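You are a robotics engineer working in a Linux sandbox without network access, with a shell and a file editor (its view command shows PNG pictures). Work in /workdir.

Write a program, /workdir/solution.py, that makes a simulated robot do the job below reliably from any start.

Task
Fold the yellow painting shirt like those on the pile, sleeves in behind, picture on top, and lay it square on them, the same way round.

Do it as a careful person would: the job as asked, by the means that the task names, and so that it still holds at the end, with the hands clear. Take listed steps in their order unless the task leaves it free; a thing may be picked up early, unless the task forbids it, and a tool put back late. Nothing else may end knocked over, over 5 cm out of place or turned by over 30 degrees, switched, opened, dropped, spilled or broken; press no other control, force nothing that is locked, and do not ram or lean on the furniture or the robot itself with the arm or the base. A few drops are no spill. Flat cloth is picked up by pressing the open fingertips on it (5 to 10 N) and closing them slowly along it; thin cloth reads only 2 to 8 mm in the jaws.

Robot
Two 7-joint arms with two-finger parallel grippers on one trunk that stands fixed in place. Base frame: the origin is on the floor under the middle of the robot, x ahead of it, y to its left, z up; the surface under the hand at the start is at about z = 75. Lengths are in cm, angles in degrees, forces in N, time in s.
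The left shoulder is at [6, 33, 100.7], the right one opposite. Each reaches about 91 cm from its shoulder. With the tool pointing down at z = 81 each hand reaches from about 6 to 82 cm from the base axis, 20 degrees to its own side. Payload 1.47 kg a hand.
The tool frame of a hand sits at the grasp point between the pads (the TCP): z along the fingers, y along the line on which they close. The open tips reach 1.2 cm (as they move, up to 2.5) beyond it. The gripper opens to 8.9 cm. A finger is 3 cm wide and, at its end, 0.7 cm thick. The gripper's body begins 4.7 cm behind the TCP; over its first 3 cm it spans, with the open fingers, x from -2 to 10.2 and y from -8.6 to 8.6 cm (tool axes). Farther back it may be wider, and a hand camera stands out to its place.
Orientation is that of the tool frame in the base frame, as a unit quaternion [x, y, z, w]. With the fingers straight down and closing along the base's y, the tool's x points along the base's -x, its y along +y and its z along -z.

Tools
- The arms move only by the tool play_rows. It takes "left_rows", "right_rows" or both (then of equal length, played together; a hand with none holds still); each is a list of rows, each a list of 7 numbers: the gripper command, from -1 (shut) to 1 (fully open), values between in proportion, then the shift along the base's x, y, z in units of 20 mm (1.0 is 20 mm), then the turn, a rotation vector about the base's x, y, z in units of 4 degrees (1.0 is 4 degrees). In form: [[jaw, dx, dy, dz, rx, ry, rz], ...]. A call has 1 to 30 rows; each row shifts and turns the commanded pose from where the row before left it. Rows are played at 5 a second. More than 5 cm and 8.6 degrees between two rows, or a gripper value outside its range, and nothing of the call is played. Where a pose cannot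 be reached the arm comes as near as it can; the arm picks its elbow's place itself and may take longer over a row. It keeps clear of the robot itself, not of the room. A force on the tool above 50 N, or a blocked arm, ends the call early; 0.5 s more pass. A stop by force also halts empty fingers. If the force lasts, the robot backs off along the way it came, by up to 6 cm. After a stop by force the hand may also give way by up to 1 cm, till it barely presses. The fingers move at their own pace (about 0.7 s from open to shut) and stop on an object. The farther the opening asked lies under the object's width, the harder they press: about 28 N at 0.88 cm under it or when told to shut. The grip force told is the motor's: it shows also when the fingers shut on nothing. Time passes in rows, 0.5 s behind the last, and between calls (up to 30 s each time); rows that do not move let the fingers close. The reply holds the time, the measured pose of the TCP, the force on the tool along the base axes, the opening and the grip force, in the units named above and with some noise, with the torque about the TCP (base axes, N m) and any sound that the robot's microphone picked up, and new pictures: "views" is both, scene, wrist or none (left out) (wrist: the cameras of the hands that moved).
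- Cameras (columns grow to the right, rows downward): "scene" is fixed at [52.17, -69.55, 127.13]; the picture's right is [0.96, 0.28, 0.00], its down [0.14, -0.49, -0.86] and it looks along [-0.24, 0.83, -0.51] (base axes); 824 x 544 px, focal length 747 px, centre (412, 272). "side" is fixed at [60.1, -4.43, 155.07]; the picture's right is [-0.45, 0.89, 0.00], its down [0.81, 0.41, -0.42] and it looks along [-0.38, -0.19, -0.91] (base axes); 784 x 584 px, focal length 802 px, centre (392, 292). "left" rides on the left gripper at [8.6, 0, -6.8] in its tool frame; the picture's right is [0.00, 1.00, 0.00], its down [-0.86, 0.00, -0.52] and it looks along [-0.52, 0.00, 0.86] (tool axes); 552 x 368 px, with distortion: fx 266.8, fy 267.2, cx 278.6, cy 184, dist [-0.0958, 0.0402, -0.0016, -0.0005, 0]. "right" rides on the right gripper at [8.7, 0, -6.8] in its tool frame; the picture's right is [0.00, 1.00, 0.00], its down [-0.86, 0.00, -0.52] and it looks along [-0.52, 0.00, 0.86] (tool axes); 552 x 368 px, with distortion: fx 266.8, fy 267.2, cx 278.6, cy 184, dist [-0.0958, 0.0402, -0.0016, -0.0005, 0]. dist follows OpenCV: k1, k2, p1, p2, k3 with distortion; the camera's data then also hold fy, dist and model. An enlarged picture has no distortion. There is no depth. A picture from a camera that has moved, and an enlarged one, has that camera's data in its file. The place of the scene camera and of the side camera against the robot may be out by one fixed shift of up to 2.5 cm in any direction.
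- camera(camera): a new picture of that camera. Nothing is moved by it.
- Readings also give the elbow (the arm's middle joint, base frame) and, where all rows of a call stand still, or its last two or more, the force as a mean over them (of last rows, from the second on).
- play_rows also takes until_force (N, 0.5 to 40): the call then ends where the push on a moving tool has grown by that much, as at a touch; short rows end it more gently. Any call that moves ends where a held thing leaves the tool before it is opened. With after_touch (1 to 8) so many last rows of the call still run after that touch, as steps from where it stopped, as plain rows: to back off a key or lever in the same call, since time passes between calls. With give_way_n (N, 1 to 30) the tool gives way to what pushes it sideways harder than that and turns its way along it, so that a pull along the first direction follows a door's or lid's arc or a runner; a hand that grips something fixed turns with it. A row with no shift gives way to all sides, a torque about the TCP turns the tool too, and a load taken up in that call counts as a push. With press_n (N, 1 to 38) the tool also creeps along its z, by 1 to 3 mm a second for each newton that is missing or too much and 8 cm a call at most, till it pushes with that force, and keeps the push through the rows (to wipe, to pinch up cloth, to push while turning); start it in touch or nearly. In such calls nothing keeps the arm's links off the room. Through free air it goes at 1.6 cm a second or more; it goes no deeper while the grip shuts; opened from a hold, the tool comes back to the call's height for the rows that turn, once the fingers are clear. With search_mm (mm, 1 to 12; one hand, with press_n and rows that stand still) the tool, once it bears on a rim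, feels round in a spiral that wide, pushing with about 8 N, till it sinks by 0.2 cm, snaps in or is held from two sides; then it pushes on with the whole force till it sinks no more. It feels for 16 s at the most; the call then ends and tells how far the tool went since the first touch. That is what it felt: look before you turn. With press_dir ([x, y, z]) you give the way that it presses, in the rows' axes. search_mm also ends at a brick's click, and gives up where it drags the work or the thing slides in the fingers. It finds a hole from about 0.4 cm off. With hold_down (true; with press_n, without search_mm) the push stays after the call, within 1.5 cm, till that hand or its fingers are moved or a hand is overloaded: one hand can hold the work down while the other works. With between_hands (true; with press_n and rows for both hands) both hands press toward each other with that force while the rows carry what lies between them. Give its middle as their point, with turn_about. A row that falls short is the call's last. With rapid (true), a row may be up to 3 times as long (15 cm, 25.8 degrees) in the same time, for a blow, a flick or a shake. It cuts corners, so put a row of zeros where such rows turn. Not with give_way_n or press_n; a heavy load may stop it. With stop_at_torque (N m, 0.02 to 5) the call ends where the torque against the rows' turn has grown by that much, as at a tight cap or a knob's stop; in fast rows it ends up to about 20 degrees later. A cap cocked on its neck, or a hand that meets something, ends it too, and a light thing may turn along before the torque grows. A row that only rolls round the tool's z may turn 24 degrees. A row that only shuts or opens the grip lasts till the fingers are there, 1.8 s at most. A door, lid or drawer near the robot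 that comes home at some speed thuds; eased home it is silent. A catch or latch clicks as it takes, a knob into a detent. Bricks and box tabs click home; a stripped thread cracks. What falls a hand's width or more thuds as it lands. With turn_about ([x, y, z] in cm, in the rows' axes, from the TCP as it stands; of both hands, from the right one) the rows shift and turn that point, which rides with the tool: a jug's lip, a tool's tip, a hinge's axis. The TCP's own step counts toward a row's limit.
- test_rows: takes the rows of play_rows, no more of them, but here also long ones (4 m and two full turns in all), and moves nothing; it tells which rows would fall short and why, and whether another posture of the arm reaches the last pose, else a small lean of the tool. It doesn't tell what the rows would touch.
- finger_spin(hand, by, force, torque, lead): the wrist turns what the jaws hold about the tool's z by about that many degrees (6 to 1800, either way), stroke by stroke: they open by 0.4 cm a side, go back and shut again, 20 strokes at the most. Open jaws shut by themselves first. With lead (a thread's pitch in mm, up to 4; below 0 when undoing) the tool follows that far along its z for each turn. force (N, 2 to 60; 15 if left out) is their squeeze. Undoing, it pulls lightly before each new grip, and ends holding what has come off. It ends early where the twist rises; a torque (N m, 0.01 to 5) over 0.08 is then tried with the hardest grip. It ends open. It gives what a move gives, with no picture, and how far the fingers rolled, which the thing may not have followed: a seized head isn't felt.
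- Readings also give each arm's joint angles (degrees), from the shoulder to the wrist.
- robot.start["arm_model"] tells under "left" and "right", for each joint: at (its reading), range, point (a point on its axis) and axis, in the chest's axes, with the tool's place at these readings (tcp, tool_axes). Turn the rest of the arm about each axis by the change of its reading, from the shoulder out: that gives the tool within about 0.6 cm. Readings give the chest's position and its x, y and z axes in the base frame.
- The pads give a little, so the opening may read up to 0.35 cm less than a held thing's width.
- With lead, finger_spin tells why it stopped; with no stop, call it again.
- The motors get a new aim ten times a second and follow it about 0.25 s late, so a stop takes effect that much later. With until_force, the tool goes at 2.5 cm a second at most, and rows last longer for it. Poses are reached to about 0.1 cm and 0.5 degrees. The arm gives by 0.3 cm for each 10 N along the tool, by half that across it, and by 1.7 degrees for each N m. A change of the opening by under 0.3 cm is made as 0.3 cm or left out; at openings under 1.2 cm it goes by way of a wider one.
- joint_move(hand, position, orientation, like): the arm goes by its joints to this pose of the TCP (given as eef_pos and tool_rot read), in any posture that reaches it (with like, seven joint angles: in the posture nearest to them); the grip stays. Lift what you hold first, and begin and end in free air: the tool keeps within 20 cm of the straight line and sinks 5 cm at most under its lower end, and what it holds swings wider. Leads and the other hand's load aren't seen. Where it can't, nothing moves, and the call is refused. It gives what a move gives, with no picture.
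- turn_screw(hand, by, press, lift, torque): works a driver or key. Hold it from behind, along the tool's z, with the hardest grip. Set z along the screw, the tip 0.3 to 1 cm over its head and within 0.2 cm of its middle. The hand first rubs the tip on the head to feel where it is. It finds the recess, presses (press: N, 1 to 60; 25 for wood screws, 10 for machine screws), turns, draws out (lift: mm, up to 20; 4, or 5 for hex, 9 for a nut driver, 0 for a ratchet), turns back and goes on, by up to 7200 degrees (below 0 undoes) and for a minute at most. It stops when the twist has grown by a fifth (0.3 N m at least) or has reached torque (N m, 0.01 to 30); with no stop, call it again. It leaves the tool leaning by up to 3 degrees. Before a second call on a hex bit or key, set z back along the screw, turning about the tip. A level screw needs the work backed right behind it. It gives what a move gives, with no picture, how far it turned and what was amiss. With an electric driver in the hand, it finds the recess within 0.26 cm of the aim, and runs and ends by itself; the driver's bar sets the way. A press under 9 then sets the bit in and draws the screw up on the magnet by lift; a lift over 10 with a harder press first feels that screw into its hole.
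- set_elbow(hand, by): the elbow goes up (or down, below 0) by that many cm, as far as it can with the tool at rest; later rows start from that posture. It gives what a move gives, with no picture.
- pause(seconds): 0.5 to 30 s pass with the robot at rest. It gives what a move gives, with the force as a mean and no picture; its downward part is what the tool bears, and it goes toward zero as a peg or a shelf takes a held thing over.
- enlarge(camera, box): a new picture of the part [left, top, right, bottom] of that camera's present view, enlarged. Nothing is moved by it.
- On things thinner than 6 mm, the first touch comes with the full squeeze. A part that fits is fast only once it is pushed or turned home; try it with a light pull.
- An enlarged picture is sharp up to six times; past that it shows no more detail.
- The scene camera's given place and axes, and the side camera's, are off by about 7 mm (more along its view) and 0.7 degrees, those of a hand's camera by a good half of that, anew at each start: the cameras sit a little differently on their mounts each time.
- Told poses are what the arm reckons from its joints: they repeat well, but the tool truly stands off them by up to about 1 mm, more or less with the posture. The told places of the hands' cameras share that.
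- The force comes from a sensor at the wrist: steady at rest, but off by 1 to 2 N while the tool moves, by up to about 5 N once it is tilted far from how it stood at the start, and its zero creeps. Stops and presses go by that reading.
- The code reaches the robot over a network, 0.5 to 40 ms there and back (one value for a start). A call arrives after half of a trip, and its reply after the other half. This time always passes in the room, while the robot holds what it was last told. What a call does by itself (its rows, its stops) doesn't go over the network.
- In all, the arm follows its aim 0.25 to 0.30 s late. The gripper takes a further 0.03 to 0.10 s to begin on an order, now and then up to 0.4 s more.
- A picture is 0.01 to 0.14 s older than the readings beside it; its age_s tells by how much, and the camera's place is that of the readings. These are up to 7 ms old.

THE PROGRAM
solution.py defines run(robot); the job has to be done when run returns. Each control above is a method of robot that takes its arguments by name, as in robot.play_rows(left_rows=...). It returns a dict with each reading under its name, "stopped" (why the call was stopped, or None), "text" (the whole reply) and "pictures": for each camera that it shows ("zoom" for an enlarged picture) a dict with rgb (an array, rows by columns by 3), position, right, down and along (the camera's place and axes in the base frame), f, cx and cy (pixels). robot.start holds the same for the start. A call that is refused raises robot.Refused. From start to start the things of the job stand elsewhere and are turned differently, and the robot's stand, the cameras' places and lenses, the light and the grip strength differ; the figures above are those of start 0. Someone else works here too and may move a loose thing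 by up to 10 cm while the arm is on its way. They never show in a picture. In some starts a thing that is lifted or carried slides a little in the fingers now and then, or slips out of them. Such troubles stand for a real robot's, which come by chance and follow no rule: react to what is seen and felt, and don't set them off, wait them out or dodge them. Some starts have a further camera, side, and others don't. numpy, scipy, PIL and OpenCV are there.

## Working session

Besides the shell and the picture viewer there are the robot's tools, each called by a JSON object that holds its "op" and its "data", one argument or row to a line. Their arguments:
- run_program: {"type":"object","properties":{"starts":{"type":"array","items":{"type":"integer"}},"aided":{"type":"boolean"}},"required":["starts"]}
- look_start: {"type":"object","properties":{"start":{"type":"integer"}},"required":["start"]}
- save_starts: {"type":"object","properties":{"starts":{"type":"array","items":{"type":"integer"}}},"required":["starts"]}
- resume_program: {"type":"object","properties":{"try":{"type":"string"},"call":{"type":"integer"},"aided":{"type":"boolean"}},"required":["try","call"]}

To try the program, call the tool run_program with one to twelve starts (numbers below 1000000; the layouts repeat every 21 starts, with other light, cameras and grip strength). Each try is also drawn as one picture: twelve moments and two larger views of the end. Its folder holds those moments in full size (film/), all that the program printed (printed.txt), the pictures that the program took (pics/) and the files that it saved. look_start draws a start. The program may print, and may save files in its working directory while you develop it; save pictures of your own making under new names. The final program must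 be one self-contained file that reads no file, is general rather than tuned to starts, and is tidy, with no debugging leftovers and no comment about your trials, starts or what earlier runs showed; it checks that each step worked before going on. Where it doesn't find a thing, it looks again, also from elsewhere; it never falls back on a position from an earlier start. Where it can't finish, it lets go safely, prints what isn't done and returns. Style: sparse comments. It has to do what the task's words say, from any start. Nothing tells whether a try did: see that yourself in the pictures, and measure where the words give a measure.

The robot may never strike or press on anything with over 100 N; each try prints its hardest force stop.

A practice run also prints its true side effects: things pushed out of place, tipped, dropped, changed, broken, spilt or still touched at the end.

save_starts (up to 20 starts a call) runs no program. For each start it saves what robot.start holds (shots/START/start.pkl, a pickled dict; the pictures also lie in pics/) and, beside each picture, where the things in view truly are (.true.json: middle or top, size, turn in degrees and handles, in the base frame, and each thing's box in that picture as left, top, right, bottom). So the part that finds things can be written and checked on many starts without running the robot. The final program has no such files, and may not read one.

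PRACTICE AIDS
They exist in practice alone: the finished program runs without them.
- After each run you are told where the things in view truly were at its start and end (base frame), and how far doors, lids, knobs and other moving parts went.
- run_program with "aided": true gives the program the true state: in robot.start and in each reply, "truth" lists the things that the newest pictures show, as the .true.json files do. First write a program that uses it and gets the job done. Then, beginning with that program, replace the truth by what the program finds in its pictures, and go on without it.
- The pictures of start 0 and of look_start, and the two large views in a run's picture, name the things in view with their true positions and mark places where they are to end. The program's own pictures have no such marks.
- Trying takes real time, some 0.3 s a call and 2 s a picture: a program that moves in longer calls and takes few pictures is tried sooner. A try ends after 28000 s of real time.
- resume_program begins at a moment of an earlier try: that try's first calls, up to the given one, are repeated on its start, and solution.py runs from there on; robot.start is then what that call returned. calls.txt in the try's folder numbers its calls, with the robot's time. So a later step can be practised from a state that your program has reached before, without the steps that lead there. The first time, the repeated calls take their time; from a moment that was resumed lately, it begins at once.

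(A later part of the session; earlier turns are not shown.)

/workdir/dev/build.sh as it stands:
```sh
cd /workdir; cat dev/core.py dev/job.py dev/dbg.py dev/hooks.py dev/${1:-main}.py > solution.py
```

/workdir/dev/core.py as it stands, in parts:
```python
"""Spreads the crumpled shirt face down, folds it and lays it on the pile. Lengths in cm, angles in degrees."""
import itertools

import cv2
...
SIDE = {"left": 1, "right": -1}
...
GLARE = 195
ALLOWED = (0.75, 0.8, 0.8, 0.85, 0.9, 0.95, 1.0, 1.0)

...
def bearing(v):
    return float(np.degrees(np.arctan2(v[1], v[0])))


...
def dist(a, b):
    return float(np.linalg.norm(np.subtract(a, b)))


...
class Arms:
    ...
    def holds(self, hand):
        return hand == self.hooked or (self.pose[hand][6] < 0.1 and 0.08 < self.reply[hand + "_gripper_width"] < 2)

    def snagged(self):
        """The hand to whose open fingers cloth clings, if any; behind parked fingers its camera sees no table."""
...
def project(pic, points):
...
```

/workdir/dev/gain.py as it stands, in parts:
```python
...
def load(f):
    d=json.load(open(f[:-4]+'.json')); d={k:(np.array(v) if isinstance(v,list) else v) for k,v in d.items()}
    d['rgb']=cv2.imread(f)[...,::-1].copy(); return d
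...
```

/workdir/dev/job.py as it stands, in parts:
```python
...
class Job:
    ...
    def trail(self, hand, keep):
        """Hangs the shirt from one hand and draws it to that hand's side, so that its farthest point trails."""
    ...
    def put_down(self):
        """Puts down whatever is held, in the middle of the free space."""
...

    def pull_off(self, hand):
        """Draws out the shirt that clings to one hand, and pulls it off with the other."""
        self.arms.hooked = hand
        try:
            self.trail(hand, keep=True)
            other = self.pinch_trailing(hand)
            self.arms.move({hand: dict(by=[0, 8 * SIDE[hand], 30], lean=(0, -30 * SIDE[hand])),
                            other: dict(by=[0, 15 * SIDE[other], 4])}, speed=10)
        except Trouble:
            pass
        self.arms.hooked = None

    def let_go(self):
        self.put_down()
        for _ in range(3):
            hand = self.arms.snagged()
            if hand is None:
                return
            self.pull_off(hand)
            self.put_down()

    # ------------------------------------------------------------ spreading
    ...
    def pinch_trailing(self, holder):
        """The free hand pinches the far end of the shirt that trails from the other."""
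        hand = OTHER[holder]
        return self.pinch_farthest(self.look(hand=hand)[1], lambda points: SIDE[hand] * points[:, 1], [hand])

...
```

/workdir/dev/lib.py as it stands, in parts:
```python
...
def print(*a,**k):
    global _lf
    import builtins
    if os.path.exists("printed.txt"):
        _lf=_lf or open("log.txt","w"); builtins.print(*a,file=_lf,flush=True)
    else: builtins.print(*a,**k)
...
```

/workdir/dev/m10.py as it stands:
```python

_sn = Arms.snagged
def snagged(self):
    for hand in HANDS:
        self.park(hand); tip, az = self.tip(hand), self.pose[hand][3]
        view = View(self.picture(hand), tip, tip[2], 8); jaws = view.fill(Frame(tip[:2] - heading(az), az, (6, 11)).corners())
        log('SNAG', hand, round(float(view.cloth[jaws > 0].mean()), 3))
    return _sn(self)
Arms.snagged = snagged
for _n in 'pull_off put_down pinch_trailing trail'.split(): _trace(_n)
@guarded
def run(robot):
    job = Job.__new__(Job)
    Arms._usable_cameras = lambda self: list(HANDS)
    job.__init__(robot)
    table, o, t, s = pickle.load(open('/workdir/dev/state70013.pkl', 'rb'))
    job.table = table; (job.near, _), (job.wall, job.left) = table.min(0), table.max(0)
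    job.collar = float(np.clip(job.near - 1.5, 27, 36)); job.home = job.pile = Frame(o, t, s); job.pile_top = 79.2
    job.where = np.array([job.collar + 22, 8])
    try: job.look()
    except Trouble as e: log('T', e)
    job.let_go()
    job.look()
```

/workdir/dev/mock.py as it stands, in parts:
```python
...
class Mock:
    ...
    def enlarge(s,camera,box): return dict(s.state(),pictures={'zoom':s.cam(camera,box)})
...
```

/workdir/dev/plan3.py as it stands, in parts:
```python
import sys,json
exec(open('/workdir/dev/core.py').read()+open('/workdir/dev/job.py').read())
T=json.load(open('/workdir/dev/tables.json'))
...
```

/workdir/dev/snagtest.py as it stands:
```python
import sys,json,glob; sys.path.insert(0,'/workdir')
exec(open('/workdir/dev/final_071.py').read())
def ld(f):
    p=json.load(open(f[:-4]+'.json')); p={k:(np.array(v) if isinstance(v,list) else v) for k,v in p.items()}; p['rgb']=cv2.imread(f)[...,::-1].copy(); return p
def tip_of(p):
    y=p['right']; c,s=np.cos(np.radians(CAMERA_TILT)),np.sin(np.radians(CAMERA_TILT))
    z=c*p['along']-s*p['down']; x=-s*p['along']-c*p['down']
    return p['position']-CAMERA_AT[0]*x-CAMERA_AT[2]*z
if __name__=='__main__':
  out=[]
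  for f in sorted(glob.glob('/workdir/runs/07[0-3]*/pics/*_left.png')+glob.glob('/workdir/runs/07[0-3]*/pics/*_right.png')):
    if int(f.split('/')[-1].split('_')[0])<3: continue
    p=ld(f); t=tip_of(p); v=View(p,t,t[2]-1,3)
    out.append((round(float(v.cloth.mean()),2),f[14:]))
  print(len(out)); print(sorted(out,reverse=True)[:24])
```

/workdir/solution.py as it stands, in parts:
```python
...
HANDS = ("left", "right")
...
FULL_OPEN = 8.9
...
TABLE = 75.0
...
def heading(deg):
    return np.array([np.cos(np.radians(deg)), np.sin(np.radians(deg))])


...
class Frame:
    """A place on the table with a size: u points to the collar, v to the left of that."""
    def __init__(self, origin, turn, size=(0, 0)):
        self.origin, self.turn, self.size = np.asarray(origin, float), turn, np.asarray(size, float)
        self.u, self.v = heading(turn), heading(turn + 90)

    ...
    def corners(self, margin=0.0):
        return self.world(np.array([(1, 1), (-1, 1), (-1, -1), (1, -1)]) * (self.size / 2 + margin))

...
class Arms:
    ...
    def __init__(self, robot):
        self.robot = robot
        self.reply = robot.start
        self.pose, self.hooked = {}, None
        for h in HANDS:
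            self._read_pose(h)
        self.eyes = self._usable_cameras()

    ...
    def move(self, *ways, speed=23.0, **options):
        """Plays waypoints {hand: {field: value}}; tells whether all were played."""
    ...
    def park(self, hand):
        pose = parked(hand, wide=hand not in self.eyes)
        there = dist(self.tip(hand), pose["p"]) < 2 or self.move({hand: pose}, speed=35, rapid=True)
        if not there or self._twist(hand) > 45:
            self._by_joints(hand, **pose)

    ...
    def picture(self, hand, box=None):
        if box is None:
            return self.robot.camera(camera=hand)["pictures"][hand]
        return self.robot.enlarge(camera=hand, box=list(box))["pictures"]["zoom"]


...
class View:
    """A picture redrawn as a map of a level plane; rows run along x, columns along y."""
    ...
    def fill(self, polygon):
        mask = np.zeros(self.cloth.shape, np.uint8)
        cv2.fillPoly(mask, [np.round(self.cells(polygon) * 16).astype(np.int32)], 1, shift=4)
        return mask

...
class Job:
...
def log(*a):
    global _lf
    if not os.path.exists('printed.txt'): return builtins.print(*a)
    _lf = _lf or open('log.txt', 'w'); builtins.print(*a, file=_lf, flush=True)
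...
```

```bash
cd /workdir; ls runs/074_start70013 | tr '\n' ' '; cut -c1-260 runs/074_start70013/log.txt | head -90
```

```text
calls.txt film film.png log.txt p003.jpg p003.pkl p005.jpg p005.pkl p006.jpg p006.pkl p007.jpg p007.pkl p008.jpg p008.pkl p011.jpg p011.pkl p013.jpg p013.pkl p014.jpg p014.pkl p015.jpg p015.pkl p019.jpg p019.pkl p026.jpg p026.pkl p028.jpg p028.pkl p029.jpg p029.pkl p030.jpg p030.pkl p034.jpg p034.pkl p041.jpg p041.pkl p043.jpg p043.pkl p044.jpg p044.pkl p045.jpg p045.pkl p047.jpg p047.pkl p049.jpg p049.pkl p050.jpg p050.pkl p051.jpg p051.pkl p052.jpg p052.pkl p054.jpg p054.pkl p057.jpg p057.pkl p059.jpg p059.pkl pics printed.txt solution.py v01_start.jpg v02_pinch_trailing.jpg v03_pinch_trailing.jpg v04_put_down.jpg v05_put_down.jpg v06_put_down.jpg v07_put_down.jpg w003.pkl w019.pkl w034.pkl w047.pkl w054.pkl w057.pkl w059.pkl #1 park t=949.4(+3.1,9r) R=21 |r [ 38.  -44.9 111.5] e=0.1 F[ 0.2  0.2 -0.6] w=2.55 J[12,-28,-23,117,-11,90,12] 
#2 fly t=951.6(+2.2,8r) R=31 |l [ 44.2  10.8 129.4] e=0.1 F[ 0.2 -0.9  1.5] w=8.88 J[20,-13,8,82,2,89,-2] 
LOOK v01_start call 3 None
#4 park t=953.5(+1.9,6r) R=42 |l [ 38.   45.1 111.5] e=0.1 F[-0.8  0.   0.8] w=8.88 J[1,-27,-16,117,-7,89,7] 
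SNAG left 0.0
SNAG right 0.216
T the shirt clings to a finger
>> let_go call 8 ()
>> put_down call 8 ()
#9 put_down t=955.9(+2.4,3r) R=57 |l [ 38.   45.  114.5] e=0.1 F[-1.1  0.2  0. ] w=4.96 J[1,-25,-15,111,-6,94,7] |r [ 38.  -44.9 114.5] e=0.1 F[ 0.4  0.2 -0.8] w=4.96 J[12,-27,-23,111,-10,94,11] 
#10 park t=956.7(+0.8,1r) R=61 |l [ 38.   45.  111.5] e=0.0 F[-0.9 -0.1  0.4] w=4.96 J[0,-27,-15,117,-7,89,7] 
SNAG left 0.0
#12 park t=957.5(+0.8,1r) R=66 |r [ 37.9 -45.  111.4] e=0.1 F[ 0.2 -0.1 -0.5] w=4.96 J[11,-28,-23,117,-11,90,11] 
SNAG right 0.237
>> pull_off call 15 (right)
>> trail call 15 (right)
#16 haul t=962.9(+5.4,20r) R=98 |r [ 43.1  27.2 132.6] e=0.2 F[ 0.5  0.  -1.1] w=4.96 J[46,22,19,55,-11,53,84] 
#17 haul t=967.1(+4.2,14r) R=119 |r [ 43.  -19.5  98.6] e=0.2 F[ 0.3  0.3 -0.3] w=4.96 J[37,-38,-29,159,48,28,-10] 
>> pinch_trailing call 17 (right)
#18 fly t=968.6(+1.5,5r) R=127 |l [ 39.1  16.4 129.5] e=0.1 F[-0.4 -0.8  1.5] w=8.88 J[20,-25,4,93,3,91,-2] 
LOOK v02_pinch_trailing call 19 None
>> pinch call 19 ((0.22,{left:{p:[43.7 18.6 75. ],az:-22.4,lean:[ 0. -0.]}},{left:([43.7 18.6],[-0.4 -0.9])}))
#20 fly t=971.1(+2.5,7r) R=141 |l [44.6 21.1 84.5] e=0.1 F[-1.1  0.2  0.2] w=5.01 J[16,-1,2,141,0,40,-5] 
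#21 pinch t=973.0(+1.9,3r) R=152 |l [44.6 20.9 78.1] e=0.0 F[-1.3 -0.1  0.4] w=5.01 J[15,8,2,142,-1,29,-4] 
#22 pinch t=975.2(+2.2,8r) R=169 |l [43.9 18.7 77.7] e=0.4 F[-0.2  1.1  6. ] w=0.28 J[18,9,3,143,-1,28,-1] 
#23 pull_off t=979.0(+3.8,16r) R=207 |l [44.3 30.9 82.8] e=3.0 F[-2.4  1.3 -0.5] w=0.0 J[7,-3,-5,146,4,36,-24] |r [ 43.7 -23.9 125.2] e=5.0 F[-0.9 -0.5 -1.3] w=5.01 J[26,-16,-26,91,26,100,26] STOP stopped in row 16 (left hand): the force on the tool passed its
>> put_down call 23 ()
#24 put_down t=982.0(+3.0,5r) R=226 |l [44.5 30.6 92.6] e=0.4 F[-1.   0.2  0.2] w=5.01 J[7,-14,-4,139,2,54,-21] |r [ 43.7 -24.1 128.1] e=0.2 F[ 0.2  0.2 -0.9] w=4.96 J[26,-12,-28,83,28,105,28] 
#25 park t=983.4(+1.4,4r) R=234 |l [ 38.   45.  111.5] e=0.0 F[-1.3  0.2  0.4] w=5.01 J[-8,-26,-9,117,-4,88,4] 
SNAG left 0.0
#27 park t=985.0(+1.6,5r) R=246 |r [ 38.  -45.  111.5] e=0.1 F[ 0.3 -0.3 -0.2] w=4.96 J[14,-29,-25,117,-12,90,12] 
SNAG right 0.152
>> pull_off call 30 (right)
>> trail call 30 (right)
#31 haul t=990.4(+5.4,20r) R=279 |r [ 43.   27.3 132.5] e=0.1 F[-0.3 -0.1 -1. ] w=4.96 J[49,21,15,56,-9,52,83] 
#32 haul t=994.6(+4.2,14r) R=300 |r [ 43.  -19.6  98.5] e=0.1 F[ 0.   0.  -0.6] w=4.96 J[39,-39,-31,160,46,26,-8] 
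>> pinch_trailing call 32 (right)
#33 fly t=996.3(+1.7,5r) R=309 |l [ 39.   16.3 129.5] e=0.2 F[-0.7 -0.8  1.7] w=8.88 J[10,-26,10,93,7,91,-5] 
LOOK v03_pinch_trailing call 34 None
>> pinch call 34 ((0.20,{left:{p:[44.1 20.3 75. ],az:-17.0,lean:[ 0. -0.]}},{left:([44.1 20.3],[-0.3 -1. ])}))
#35 fly t=998.5(+2.2,7r) R=321 |l [44.8 23.  84.3] e=0.3 F[-1.6  0.   0.1] w=4.96 J[5,-2,9,141,0,40,-3] 
#36 pinch t=999.7(+1.2,3r) R=326 |l [45.  22.7 78.1] e=0.2 F[-1.  -0.1  0.5] w=4.96 J[6,8,9,143,-2,29,0] 
#37 pinch t=1001.8(+2.1,8r) R=342 |l [44.4 20.4 77.7] e=0.4 F[-0.4  1.1  6.1] w=0.31 J[8,9,10,143,-4,28,4] 
#38 pull_off t=1005.3(+3.5,16r) R=372 |l [44.6 30.6 82. ] e=4.7 F[-2.2 -0.9 -0.5] w=0.0 J[-2,0,4,145,5,36,-19] |r [ 43.4 -23.8 122.2] e=7.7 F[-1.2 -1.4  0.5] w=4.96 J[30,-22,-27,102,23,91,26] STOP stopped in row 15 (left hand): the force on the tool passed its
>> put_down call 38 ()
#39 put_down t=1008.0(+2.7,5r) R=390 |l [44.7 30.6 92.5] e=0.2 F[-0.8  0.1  0.2] w=5.01 J[-2,-13,4,138,4,55,-18] |r [ 43.4 -23.5 124.9] e=0.4 F[ 0.3 -0.3 -0.2] w=4.96 J[30,-20,-27,96,24,95,28] 
#40 park t=1009.4(+1.4,4r) R=392 |l [ 38.   44.9 111.5] e=0.1 F[-1.1  0.2  0.1] w=5.01 J[-15,-26,-4,117,-2,88,2] 
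SNAG left 0.0
#42 park t=1010.8(+1.4,4r) R=394 |r [ 38.  -45.  111.5] e=0.0 F[0.  0.5 0.3] w=4.96 J[19,-30,-28,117,-13,90,14] 
SNAG right 0.0
#46 fly t=1013.7(+2.9,6r) R=399 |l [ 37.    7.9 129.5] e=0.1 F[-0.3 -1.   1.3] w=8.88 J[9,-22,20,89,11,91,-9] 
LOOK v04_put_down call 47 None
#48 park t=1016.3(+2.6,6r) R=402 |l [ 38.1  44.9 111.5] e=0.2 F[-0.7  0.   0.1] w=8.88 J[-15,-26,-4,117,-2,88,2] 
SNAG left 0.0
SNAG right 0.0
#53 fly t=1019.0(+2.7,6r) R=408 |r [ 38.3 -13.9 135.5] e=0.1 F[ 0.1 -0.1 -0.2] w=8.88 J[39,-16,-5,72,-2,102,2] 
LOOK v05_put_down call 54 None
#55 park t=1021.7(+2.7,6r) R=414 |r [ 38.1 -44.8 111.5] e=0.2 F[ 0.1 -0.3  0. ] w=8.88 J[19,-30,-28,117,-14,90,15] 
#56 fly t=1024.3(+2.6,6r) R=418 |l [ 38.   16.8 135.5] e=0.2 F[-0.6 -0.9  1.8] w=8.88 J[3,-20,14,75,9,102,-6] 
LOOK v06_put_down call 57 None
#58 fly t=1025.7(+1.4,4r) R=420 |l [ 37.5  38.2 135.4] e=0.1 F[-0.7 -1.3  2.5] w=8.88 J[-8,-25,-1,79,0,104,0] 
LOOK v07_put_down call 59 None
Traceback (most recent call last):
  File "solution.py", line 1306, in run
    try: f(Spy(robot))
         ~^^^^^^^^^^^^
  File "solution.py", line 1433, in run
    job.look()
    ~~~~~~~~^^
  File "solution.py", line 718, in look
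    raise Trouble("the shirt was not found")
<run_path>.Trouble: the shirt was not found
```

```bash
cd /workdir; python3 - <<'E'
import cv2,numpy as np,glob
fs=sorted(glob.glob('runs/074_start70013/p[0-9]*.jpg'))
ims=[]
for f in fs:
    im=cv2.resize(cv2.imread(f),(330,220)); cv2.putText(im,f[-8:-4],(3,14),0,0.5,(0,0,255),1); ims.append(im)
while len(ims)%6: ims.append(np.zeros_like(ims[0]))
cv2.imwrite('pics/a.png',np.vstack([np.hstack(ims[i:i+6]) for i in range(0,len(ims),6)])); print(len(fs))
E
```

```text
27
```

View /workdir/pics/a.png

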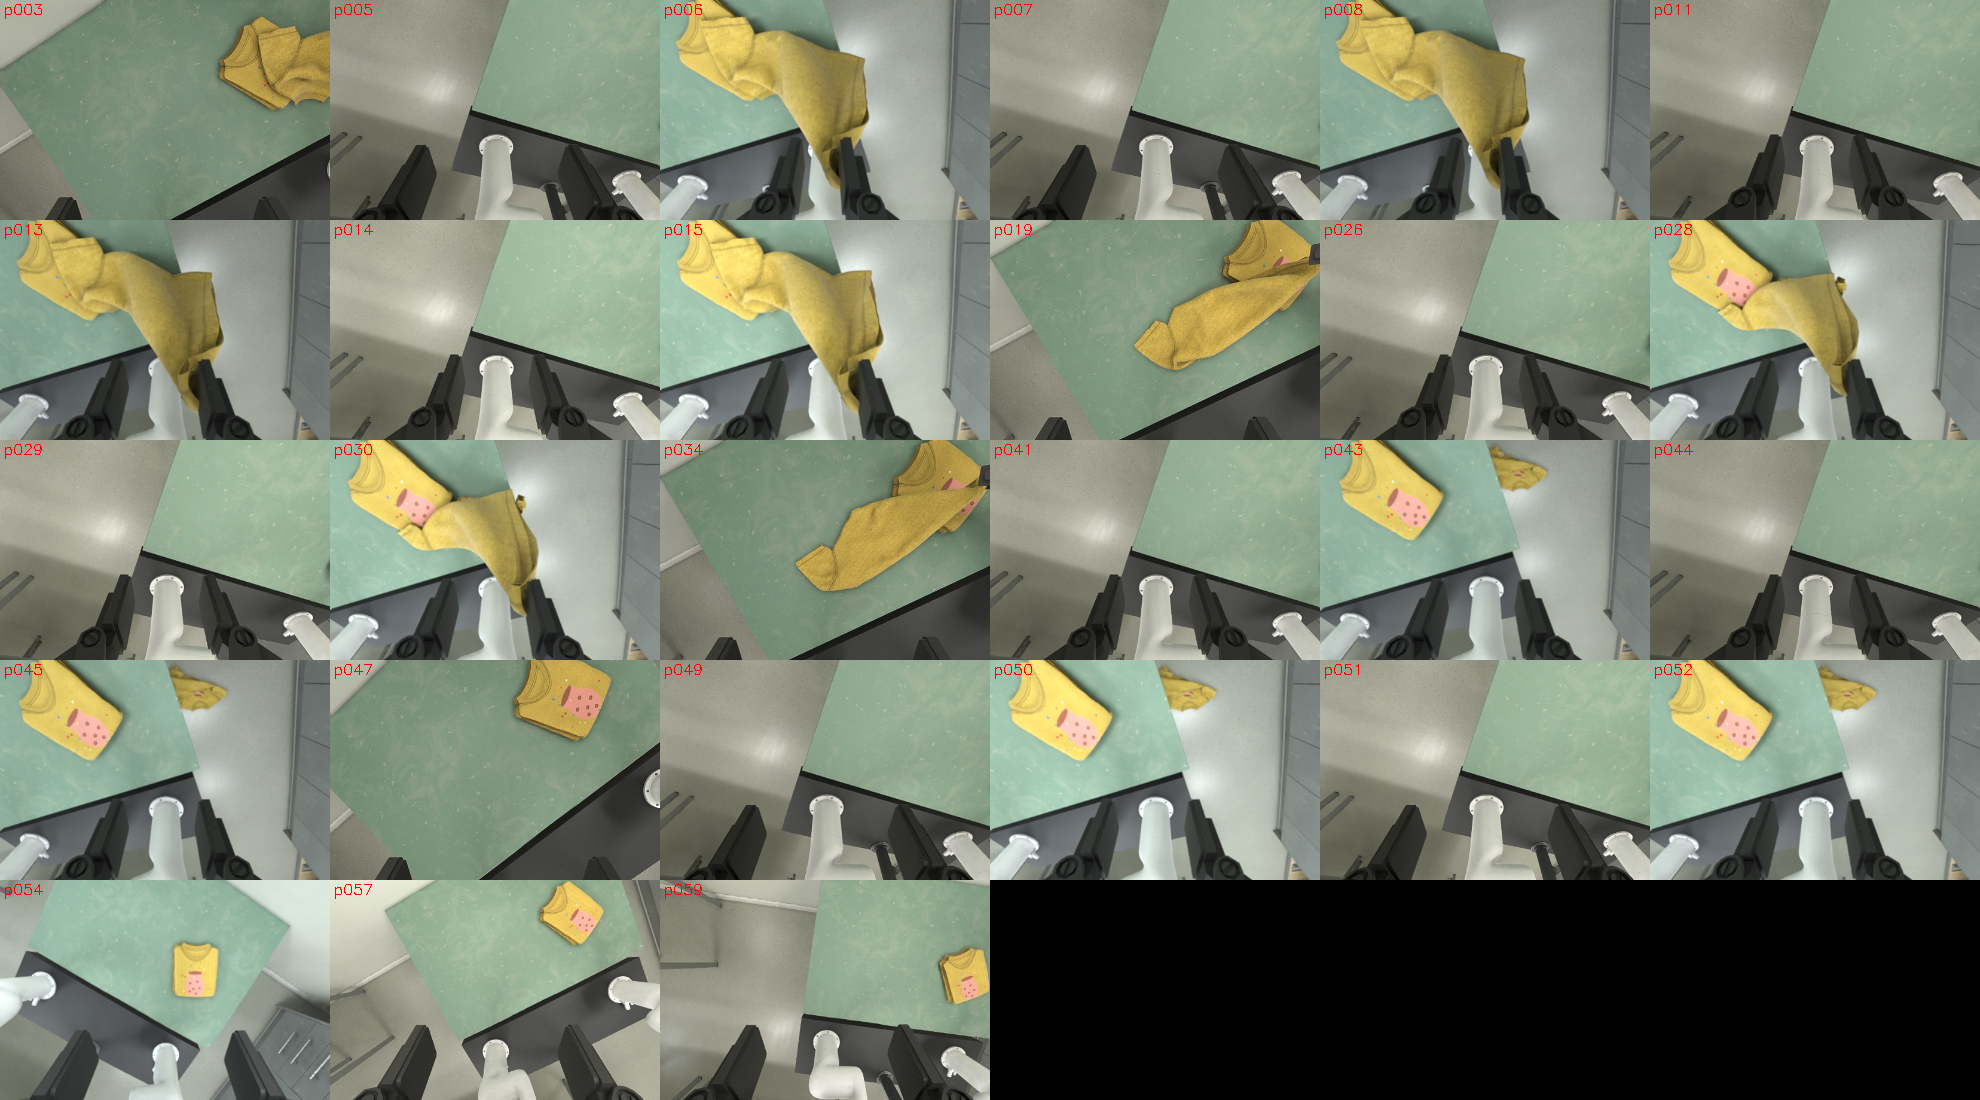

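```bash
cd /workdir; ls -l --time-style=full-iso runs/074_start70013/{solution.py,p003.jpg,log.txt,film.png} | awk '{print $7,$9}'
cat > dev/m11.py <<'E'

@guarded
def run(robot):
    job = Job.__new__(Job)
    Arms._usable_cameras = lambda self: list(HANDS)
    job.__init__(robot)
    arms = job.arms; h = 'right'
    spot = np.array([46.0, 8.0])
    def clung(tag):
        arms.move({h: dict(z=TABLE + 12, w=5)}, {h: dict(p=[40, 0, TABLE + 34], az=10, lean=(0, 0))})
        tip, az = arms.tip(h), arms.pose[h][3]
        view = View(arms.picture(h), tip, tip[2], 8); jaws = view.fill(Frame(tip[:2] - heading(az), az, (6, 11)).corners())
        s = float(view.cloth[jaws > 0].mean()); log('SNAG', tag, round(s, 3))
        return s > 0.05
    arms.move({'left': dict(by=[0, 0, 6])}); arms.park('left')
    if not clung('start'): return
    arms.robot.enlarge(camera=h, box=[250, 200, 490, 360])
    arms.move({h: dict(w=0), 'rows': 5}); arms.robot.enlarge(camera=h, box=[160, 200, 400, 360])
    arms.move({h: dict(w=FULL_OPEN), 'rows': 5})
    if not clung('shut and open in the air'): return
    arms.move({h: dict(p=np.r_[spot, TABLE + 6])}, {h: dict(z=TABLE + 0.6), 'speed': 12})
    arms.move({h: {}, 'rows': 2}, {h: dict(w=0), 'rows': 5}, {h: {}, 'rows': 2}, press_n=7)
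    arms.move({h: dict(w=FULL_OPEN), 'rows': 5})
    if not clung('pinch and open on the table'): return
    arms.move(*[{h: dict(by=[0, 0, s * 9]), 'rows': 1} for s in (1, -1) * 4], rapid=True)
    if not clung('shake'): return
    arms.move({h: dict(p=np.r_[spot, TABLE + 6])}, {h: dict(z=TABLE + 0.6), 'speed': 12})
    arms.move({h: {}, 'rows': 2}, *[{h: dict(by=d), 'rows': 4} for d in ([0, 6, 0], [0, -12, 0], [0, 6, 0], [6, 0, 0], [-6, 0, 0])], press_n=7)
    clung('wipe')
E
sh dev/build.sh m11
```

```text
00:00:00.000000000 runs/074_start70013/film.png
08:15:58.924109290 runs/074_start70013/log.txt
08:09:29.988095074 runs/074_start70013/p003.jpg
07:02:26.455503112 runs/074_start70013/solution.py
```

{"op": "resume_program", "data": {
  "try": "runs/073_start70013",
  "call": 426
}}

```text
start 70013: the program ran to its end; ended at 988 s after 22 calls; force stops 0; side effects: smock is still touched; picture: runs/075_start70013/film.png
truly, at the start (base frame, cm): yellow painting shirt middle [45.9, 4.6, 77.6], its own corners (two of the hem, then the upper outer ends) [[47.5, 3.6, 75.1], [45.3, 9.9, 75.1], [44.0, 13.9, 75.5], [50.8, -4.0, 75.1]], the middle of its top edge [48.3, 15.8, 75.1], 24% lying open; folded painting shirt middle [46.5, -22.1, 78.1], turned -59.0 degrees; folded painting shirt middle [47.0, -21.6, 76.0], turned -61.0 degrees
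truly, at the end (base frame, cm): yellow painting shirt middle [39.6, -1.8, 84.8], its own corners (two of the hem, then the upper outer ends) [[38.5, -5.8, 80.6], [40.6, -2.3, 108.6], [40.1, -5.4, 77.8], [44.7, 4.7, 75.1]], the middle of its top edge [31.0, -2.5, 75.2], 18% lying open; folded painting shirt middle [47.2, -23.0, 78.1], turned -61.0 degrees; folded painting shirt middle [47.8, -22.7, 76.0], turned -63.0 degrees
```

```bash
cd /workdir; d=$(ls -d runs/075*); cut -c1-200 $d/log.txt | head -50; python3 - <<'E'
import cv2,numpy as np,glob
fs=sorted(glob.glob('runs/075_start70013/p[0-9]*.jpg'))
ims=[]
for f in fs:
    im=cv2.resize(cv2.imread(f),(480,320)); cv2.putText(im,f[-8:-4],(3,14),0,0.5,(0,0,255),1); ims.append(im)
while len(ims)%4: ims.append(np.zeros_like(ims[0]))
cv2.imwrite('pics/a.png',np.vstack([np.hstack(ims[i:i+4]) for i in range(0,len(ims),4)])); print(len(fs))
E
```

```text
#1 run t=947.4(+1.1,2r) R=5 |l [68.5 34.  94.2] e=0.0 F[-1.3  0.2  0.5] w=2.6 J[5,32,-8,77,4,71,-3] 
#2 park t=950.0(+2.6,6r) R=14 |l [ 38.1  44.9 111.5] e=0.1 F[-1.2  0.1  0.1] w=2.6 J[1,-27,-16,117,-7,89,7] 
#3 clung t=953.1(+3.1,9r) R=26 |r [ 40.    0.1 111.5] e=0.1 F[ 0.1 -0.1 -0.7] w=4.96 J[42,0,3,93,0,87,34] 
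SNAG start 0.215
#6 run t=955.9(+2.8,5r) R=40 |r [ 40.    0.1 111.5] e=0.0 F[ 0.3 -0.2 -0.4] w=0.31 J[42,0,3,93,0,87,34] 
#8 run t=958.3(+2.4,5r) R=50 |r [ 40.1   0.1 111.5] e=0.1 F[ 0.1 -0.1 -0.8] w=8.88 J[41,0,3,92,0,88,34] 
#9 clung t=961.0(+2.7,10r) R=64 |r [ 39.9  -0.  111.5] e=0.1 F[ 0.   0.  -0.6] w=5.01 J[39,-1,5,93,0,87,34] 
SNAG shut and open in the air 0.205
#11 run t=963.6(+2.6,10r) R=81 |r [46.1  8.  78. ] e=0.1 F[0.4 0.2 0.4] w=5.01 J[45,34,1,103,-1,44,36] 
#12 run t=967.2(+3.6,9r) R=109 |r [46.2  8.  78. ] e=0.2 F[ 0.6 -1.3  7. ] w=0.73 J[45,34,1,103,-1,43,36] 
#13 run t=970.4(+3.2,5r) R=131 |r [46.   8.  77.5] e=0.5 F[0.4 0.1 0. ] w=8.88 J[45,34,1,103,-1,44,36] 
#14 clung t=972.8(+2.4,9r) R=144 |r [ 40.   -0.  111.3] e=0.1 F[ 0.4  0.1 -0.7] w=4.96 J[42,0,2,93,0,87,34] 
SNAG pinch and open on the table 0.224
#16 run t=975.1(+2.3,8r) R=160 |r [ 40.    0.1 111.5] e=0.2 F[ 0.2  0.3 -0.7] w=4.96 J[39,0,5,92,0,88,35] 
#17 clung t=977.8(+2.7,10r) R=175 |r [ 40.   -0.1 111.4] e=0.1 F[ 0.2 -0.1 -0.5] w=4.96 J[37,0,7,93,0,87,34] 
SNAG shake 0.213
#19 run t=980.6(+2.8,10r) R=193 |r [46.  8. 78.] e=0.1 F[0.2 0.2 0.1] w=4.96 J[44,34,2,103,-1,44,36] 
#20 run t=985.6(+5.0,22r) R=224 |r [46.4  8.1 77.3] e=0.8 F[ 2.7 -0.1  5.9] w=5.07 J[44,34,2,103,-2,42,37] 
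#21 clung t=988.1(+2.5,9r) R=237 |r [ 39.7  -0.2 111. ] e=0.6 F[-0.1 -0.2 -0.4] w=4.96 J[41,-1,3,94,0,87,34] 
SNAG wipe 0.219
7
```

View /workdir/pics/a.png

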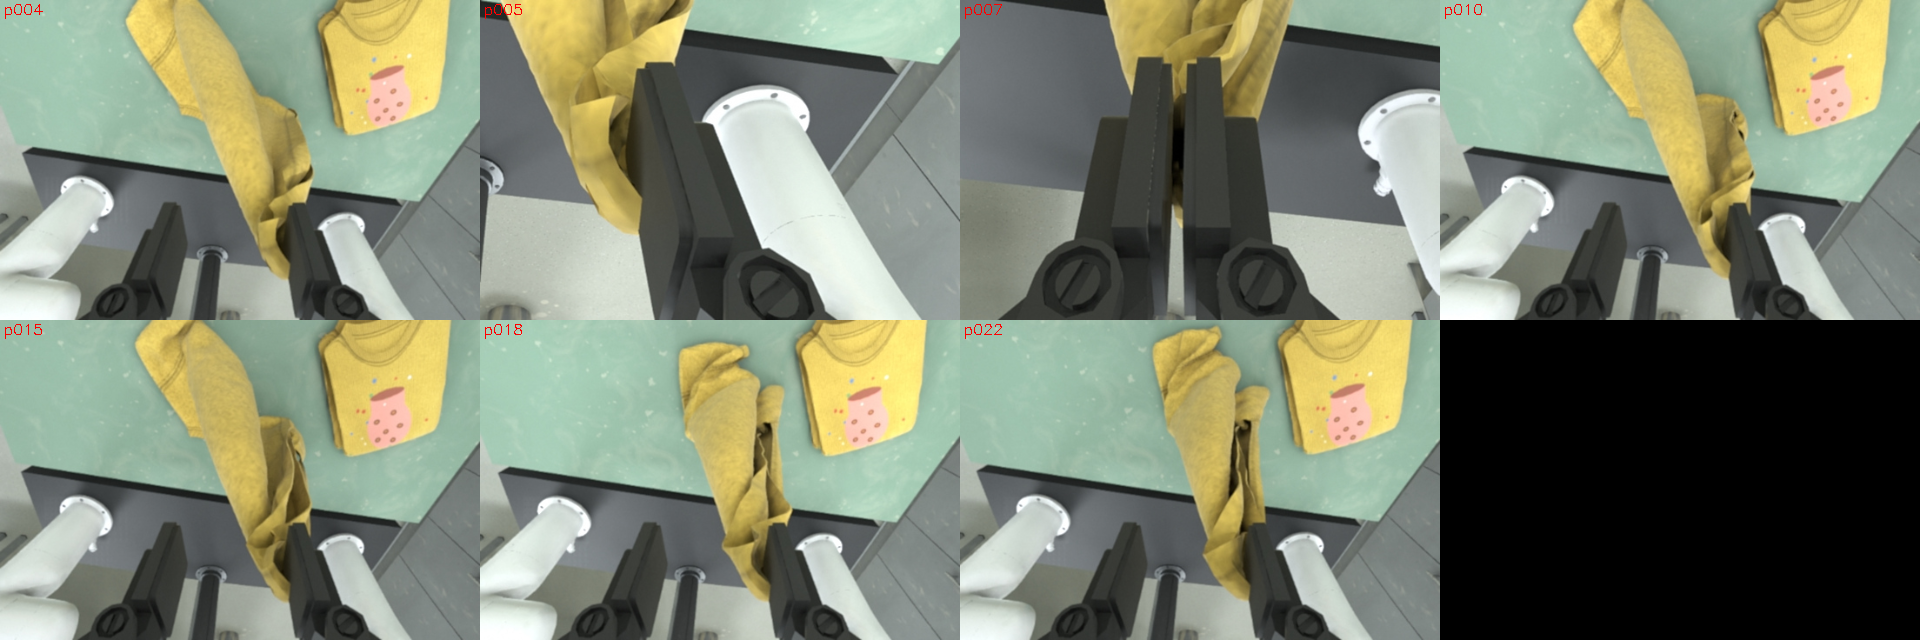

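```bash
cd /workdir; cat > dev/m12.py <<'E'

@guarded
def run(robot):
    job = Job.__new__(Job)
    Arms._usable_cameras = lambda self: list(HANDS)
    job.__init__(robot)
    table, o, t, s = pickle.load(open('/workdir/dev/state70013.pkl', 'rb'))
    job.table = table; (job.near, _), (job.wall, job.left) = table.min(0), table.max(0)
    job.collar = float(np.clip(job.near - 1.5, 27, 36)); job.home = job.pile = Frame(o, t, s); job.pile_top = 79.2
    arms = job.arms; h, o = 'right', 'left'
    arms.move({'left': dict(by=[0, 0, 6])}); arms.park('left')
    arms.hooked = h
    job.trail(h, keep=True)
    job.pinch_trailing(h)
    arms.move({o: dict(by=[0, 14, 4])})
    goal = arms.tip(h) + [0, -10, 26]
    for az, force in ((75, 20), (0, 20), (-75, 20), (75, 32), (0, 32), (-75, 32)):
        arms.move({h: dict(az=az)})
        done = arms.move({h: dict(p=goal)}, until_force=force)
        log('PULL', az, force, done, arms.holds(o), round(dist(arms.tip(h), arms.tip(o)), 1))
        if done: break
        arms.move({h: dict(az=az + 20)}, {h: dict(az=az - 20)}, {h: dict(az=az)})
        log('  after wiggle', arms.reply[h + '_force'], arms.holds(o))
        arms.move({h: dict(by=[0, 2, -5])})
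    arms.picture(h)
E
sh dev/build.sh m12
```

```text
(no output)
```

{"op": "resume_program", "data": {
  "try": "runs/073_start70013",
  "call": 426
}}

```text
start 70013: the program ran to its end; ended at 983 s after 13 calls; force stops 0; side effects: smock is still touched; picture: runs/076_start70013/film.png
truly, at the start (base frame, cm): yellow painting shirt middle [45.9, 4.6, 77.6], its own corners (two of the hem, then the upper outer ends) [[47.5, 3.6, 75.1], [45.3, 9.9, 75.1], [44.0, 13.9, 75.5], [50.8, -4.0, 75.1]], the middle of its top edge [48.3, 15.8, 75.1], 24% lying open; folded painting shirt middle [46.5, -22.1, 78.1], turned -59.0 degrees; folded painting shirt middle [47.0, -21.6, 76.0], turned -61.0 degrees
truly, at the end (base frame, cm): yellow painting shirt middle [43.5, 12.5, 77.0], its own corners (two of the hem, then the upper outer ends) [[50.4, 1.7, 75.2], [46.0, -2.1, 75.2], [40.7, 11.6, 77.1], [44.0, 32.5, 79.4]], the middle of its top edge [41.5, 11.7, 75.2], 27% lying open
```

```bash
cd /workdir; d=$(ls -d runs/076*); sed 's/ J\[[^]]*\]//g' $d/log.txt | cut -c1-260 | tail -42
```

```text
#1 run t=947.4(+1.1,2r) R=3 |l [68.5 34.  94.2] e=0.0 F[-1.3  0.2  0.5] w=2.6 
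#2 park t=950.0(+2.6,6r) R=11 |l [ 38.1  44.9 111.5] e=0.1 F[-1.2  0.1  0.1] w=2.6 
#3 haul t=954.3(+4.3,15r) R=26 |r [ 43.1  27.4 132.5] e=0.1 F[-0.3  0.3 -0.9] w=2.55 
#4 haul t=958.5(+4.2,14r) R=41 |r [ 43.  -19.6  98.6] e=0.1 F[ 0.3  0.1 -0.5] w=2.55 
#5 fly t=960.9(+2.4,5r) R=49 |l [ 39.   16.7 129.4] e=0.2 F[-0.6 -1.   1.6] w=8.88 
LOOK v01_start call 6 None
>> pinch call 6 ((1.45,{left:{p:[44.8 18.5 75. ],az:-10.9,lean:[ 0. -0.]}},{left:([44.8 18.5],[-0.2 -1. ])}))
#7 fly t=963.0(+2.1,7r) R=57 |l [45.2 20.9 84.4] e=0.1 F[-0.9  0.5  0.4] w=4.96 
#8 pinch t=964.9(+1.9,3r) R=64 |l [45.3 20.8 78. ] e=0.1 F[-1.2  0.3  0.2] w=4.96 
#9 pinch t=967.1(+2.2,8r) R=73 |l [45.1 18.3 77.7] e=0.4 F[-1.   1.8  8.1] w=0.36 
#10 run t=968.5(+1.4,4r) R=79 |l [44.8 32.3 81.3] e=0.5 F[-1.2 -3.3  1.3] w=0.45 
#11 run t=971.8(+3.3,10r) R=95 |r [ 42.9 -19.6  98.6] e=0.2 F[ 0.3  0.  -0.3] w=2.55 
#12 run t=983.5(+11.7,7r) R=136 |r [ 42.9 -29.5 124.5] e=0.1 F[ 0.2 -0.1 -0.7] w=2.55 
PULL 75 20 True True 74.6
```

```bash
cd /workdir; python3 - <<'E'
c=open('dev/core.py').read(); j=open('dev/job.py').read()
def rep(s,a,b):
    assert s.count(a)==1,(s.count(a),a); return s.replace(a,b)
a=j.index("    def pull_off("); b=j.index("    def let_go(")
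j=j[:a]+'''    def pull_off(self, hand):
        """Draws out the shirt that clings to one hand; the other holds it while the finger is eased out sideways."""
        arms, side = self.arms, SIDE[hand]
        self.trail(hand, keep=True)
        other = self.pinch_trailing(hand)
        away = {hand: dict(p=arms.tip(hand) + [0, 10 * side, 30]), other: dict(p=arms.tip(other) + [0, -14 * side, 9])}
        for az in (-75, 75, 0):
            arms.move({hand: dict(az=az * side)})
            if arms.move(away, until_force=20):
                return
            arms.move({hand: dict(by=[0, -2 * side, -5])})
        arms.move({other: dict(w=5), "rows": 2})

'''+j[b:]
j=rep(j,'''            hand = self.arms.snagged()
            if hand is None:
                return
            self.pull_off(hand)
            self.put_down()
''','''            self.arms.hooked = self.arms.snagged()
            if self.arms.hooked is None:
                return
            with contextlib.suppress(Trouble):
                self.pull_off(self.arms.hooked)
            self.arms.hooked = None
            self.put_down()
''')
j=rep(j,'''    def let_go(self):
''','''    def let_go(self):
        """Leaves both hands empty."""
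''')
c=rep(c,"import itertools\n","import contextlib\nimport itertools\n")
c=rep(c,"ALLOWED = (0.75, 0.8, 0.8, 0.85, 0.9, 0.95, 1.0, 1.0)","ALLOWED = (0.75, 0.8, 0.8, 0.8, 0.8, 0.85, 0.9, 1.0, 1.0)")
open('dev/core.py','w').write(c); open('dev/job.py','w').write(j)
E
cat > dev/snagtest3.py <<'E'
exec(open('/workdir/dev/snagtest.py').read().split("if __name__")[0])
import pickle
for f in sorted(glob.glob('/workdir/runs/07[45]_start70013/p0*.pkl')):
    p=pickle.load(open(f,'rb'))['pic']
    if 'dist' not in p: continue
    p={k:(np.array(v) if isinstance(v,list) else v) for k,v in p.items()}; p['rgb']=cv2.imread(f[:-4]+'.jpg')[...,::-1].copy()
    t=tip_of(p); az=bearing(p['position']-t); v=View(p,t,t[2],8)
    r=[round(float(v.cloth[v.fill(Frame(t[:2]-b*heading(az),az,s).corners())>0].mean()),2) for b,s in ((1,(6,11)),(2,(6,11)),(1.5,(5,11)))]
    if max(r)>0: print(f[14:17],f[-8:-4],r,end='; ')
print()
# cloth colour off the table, beside and under the robot
out=[]
for f in sorted(glob.glob('/workdir/runs/07[0-3]*/pics/00[0-8]_left.png')+glob.glob('/workdir/runs/07[0-3]*/pics/00[0-8]_right.png')):
    if int(f.split('/')[-1][:3]) in (1,2): continue
    p=ld(f); v=View(p,(0,0),TABLE,70); uv=project(p,np.dstack([v.xy,np.full(v.xy.shape[:2],TABLE)]))
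    m=(v.xy[...,0]<20)&(v.xy[...,0]>-30)&(uv[...,0]>2)&(uv[...,0]<549)&(uv[...,1]>2)&(uv[...,1]<365)
    if m.sum()>2000: out.append((round(float(v.cloth[m].mean()),3),f[14:]))
print(len(out),sorted(out,reverse=True)[:10])
E
python3 dev/snagtest3.py
```

```text
074 p006 [0.22, 0.17, 0.18]; 074 p008 [0.22, 0.17, 0.18]; 074 p013 [0.25, 0.19, 0.21]; 074 p015 [0.25, 0.19, 0.21]; 074 p028 [0.17, 0.11, 0.14]; 074 p030 [0.16, 0.11, 0.13]; 075 p004 [0.23, 0.19, 0.2]; 075 p010 [0.21, 0.18, 0.19]; 075 p015 [0.24, 0.2, 0.21]; 075 p018 [0.22, 0.19, 0.2]; 075 p022 [0.23, 0.21, 0.21]; 
96 [(0.0, '073_start900019/pics/005_right.png'), (0.0, '073_start900019/pics/004_left.png'), (0.0, '073_start777770/pics/005_right.png'), (0.0, '073_start777770/pics/004_left.png'), (0.0, '073_start70013/pics/005_right.png'), (0.0, '073_start70013/pics/004_left.png'), (0.0, '073_start70001/pics/005_right.png'), (0.0, '073_start70001/pics/004_left.png'), (0.0, '073_start500011/pics/005_right.png'), (0.0, '073_start500011/pics/004_left.png')]
```

```bash
cd /workdir; sed -i 's/Frame(tip\[:2\] - heading(az), az, (6, 11))/Frame(tip[:2] - 2 * heading(az), az, (6, 11))/' dev/core.py dev/m10.py; grep -n "heading(az), az" dev/core.py; sh dev/build.sh m10; python3 -c "import ast;ast.parse(open('/workdir/solution.py').read())"
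```

```text
237:            jaws = view.fill(Frame(tip[:2] - 2 * heading(az), az, (6, 11)).corners())
```

{"op": "resume_program", "data": {
  "try": "runs/073_start70013",
  "call": 426
}}

```text
start 70013: the program ran to its end; ended at 1125 s after 84 calls; force stops 0; side effects: none; picture: runs/077_start70013/film.png
truly, at the start (base frame, cm): yellow painting shirt middle [45.9, 4.6, 77.6], its own corners (two of the hem, then the upper outer ends) [[47.5, 3.6, 75.1], [45.3, 9.9, 75.1], [44.0, 13.9, 75.5], [50.8, -4.0, 75.1]], the middle of its top edge [48.3, 15.8, 75.1], 24% lying open; folded painting shirt middle [46.5, -22.1, 78.1], turned -59.0 degrees; folded painting shirt middle [47.0, -21.6, 76.0], turned -61.0 degrees
truly, at the end (base frame, cm): yellow painting shirt middle [36.2, -28.5, 78.0], its own corners (two of the hem, then the upper outer ends) [[46.0, -32.2, 80.8], [37.9, -50.4, 74.2], [41.3, -32.9, 79.3], [24.1, -11.4, 75.7]], the middle of its top edge [40.3, -16.1, 77.4], 39% lying open; folded painting shirt middle [47.2, -23.1, 78.1], turned -60.0 degrees; folded painting shirt middle [47.8, -22.7, 76.0], turned -63.0 degrees
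```

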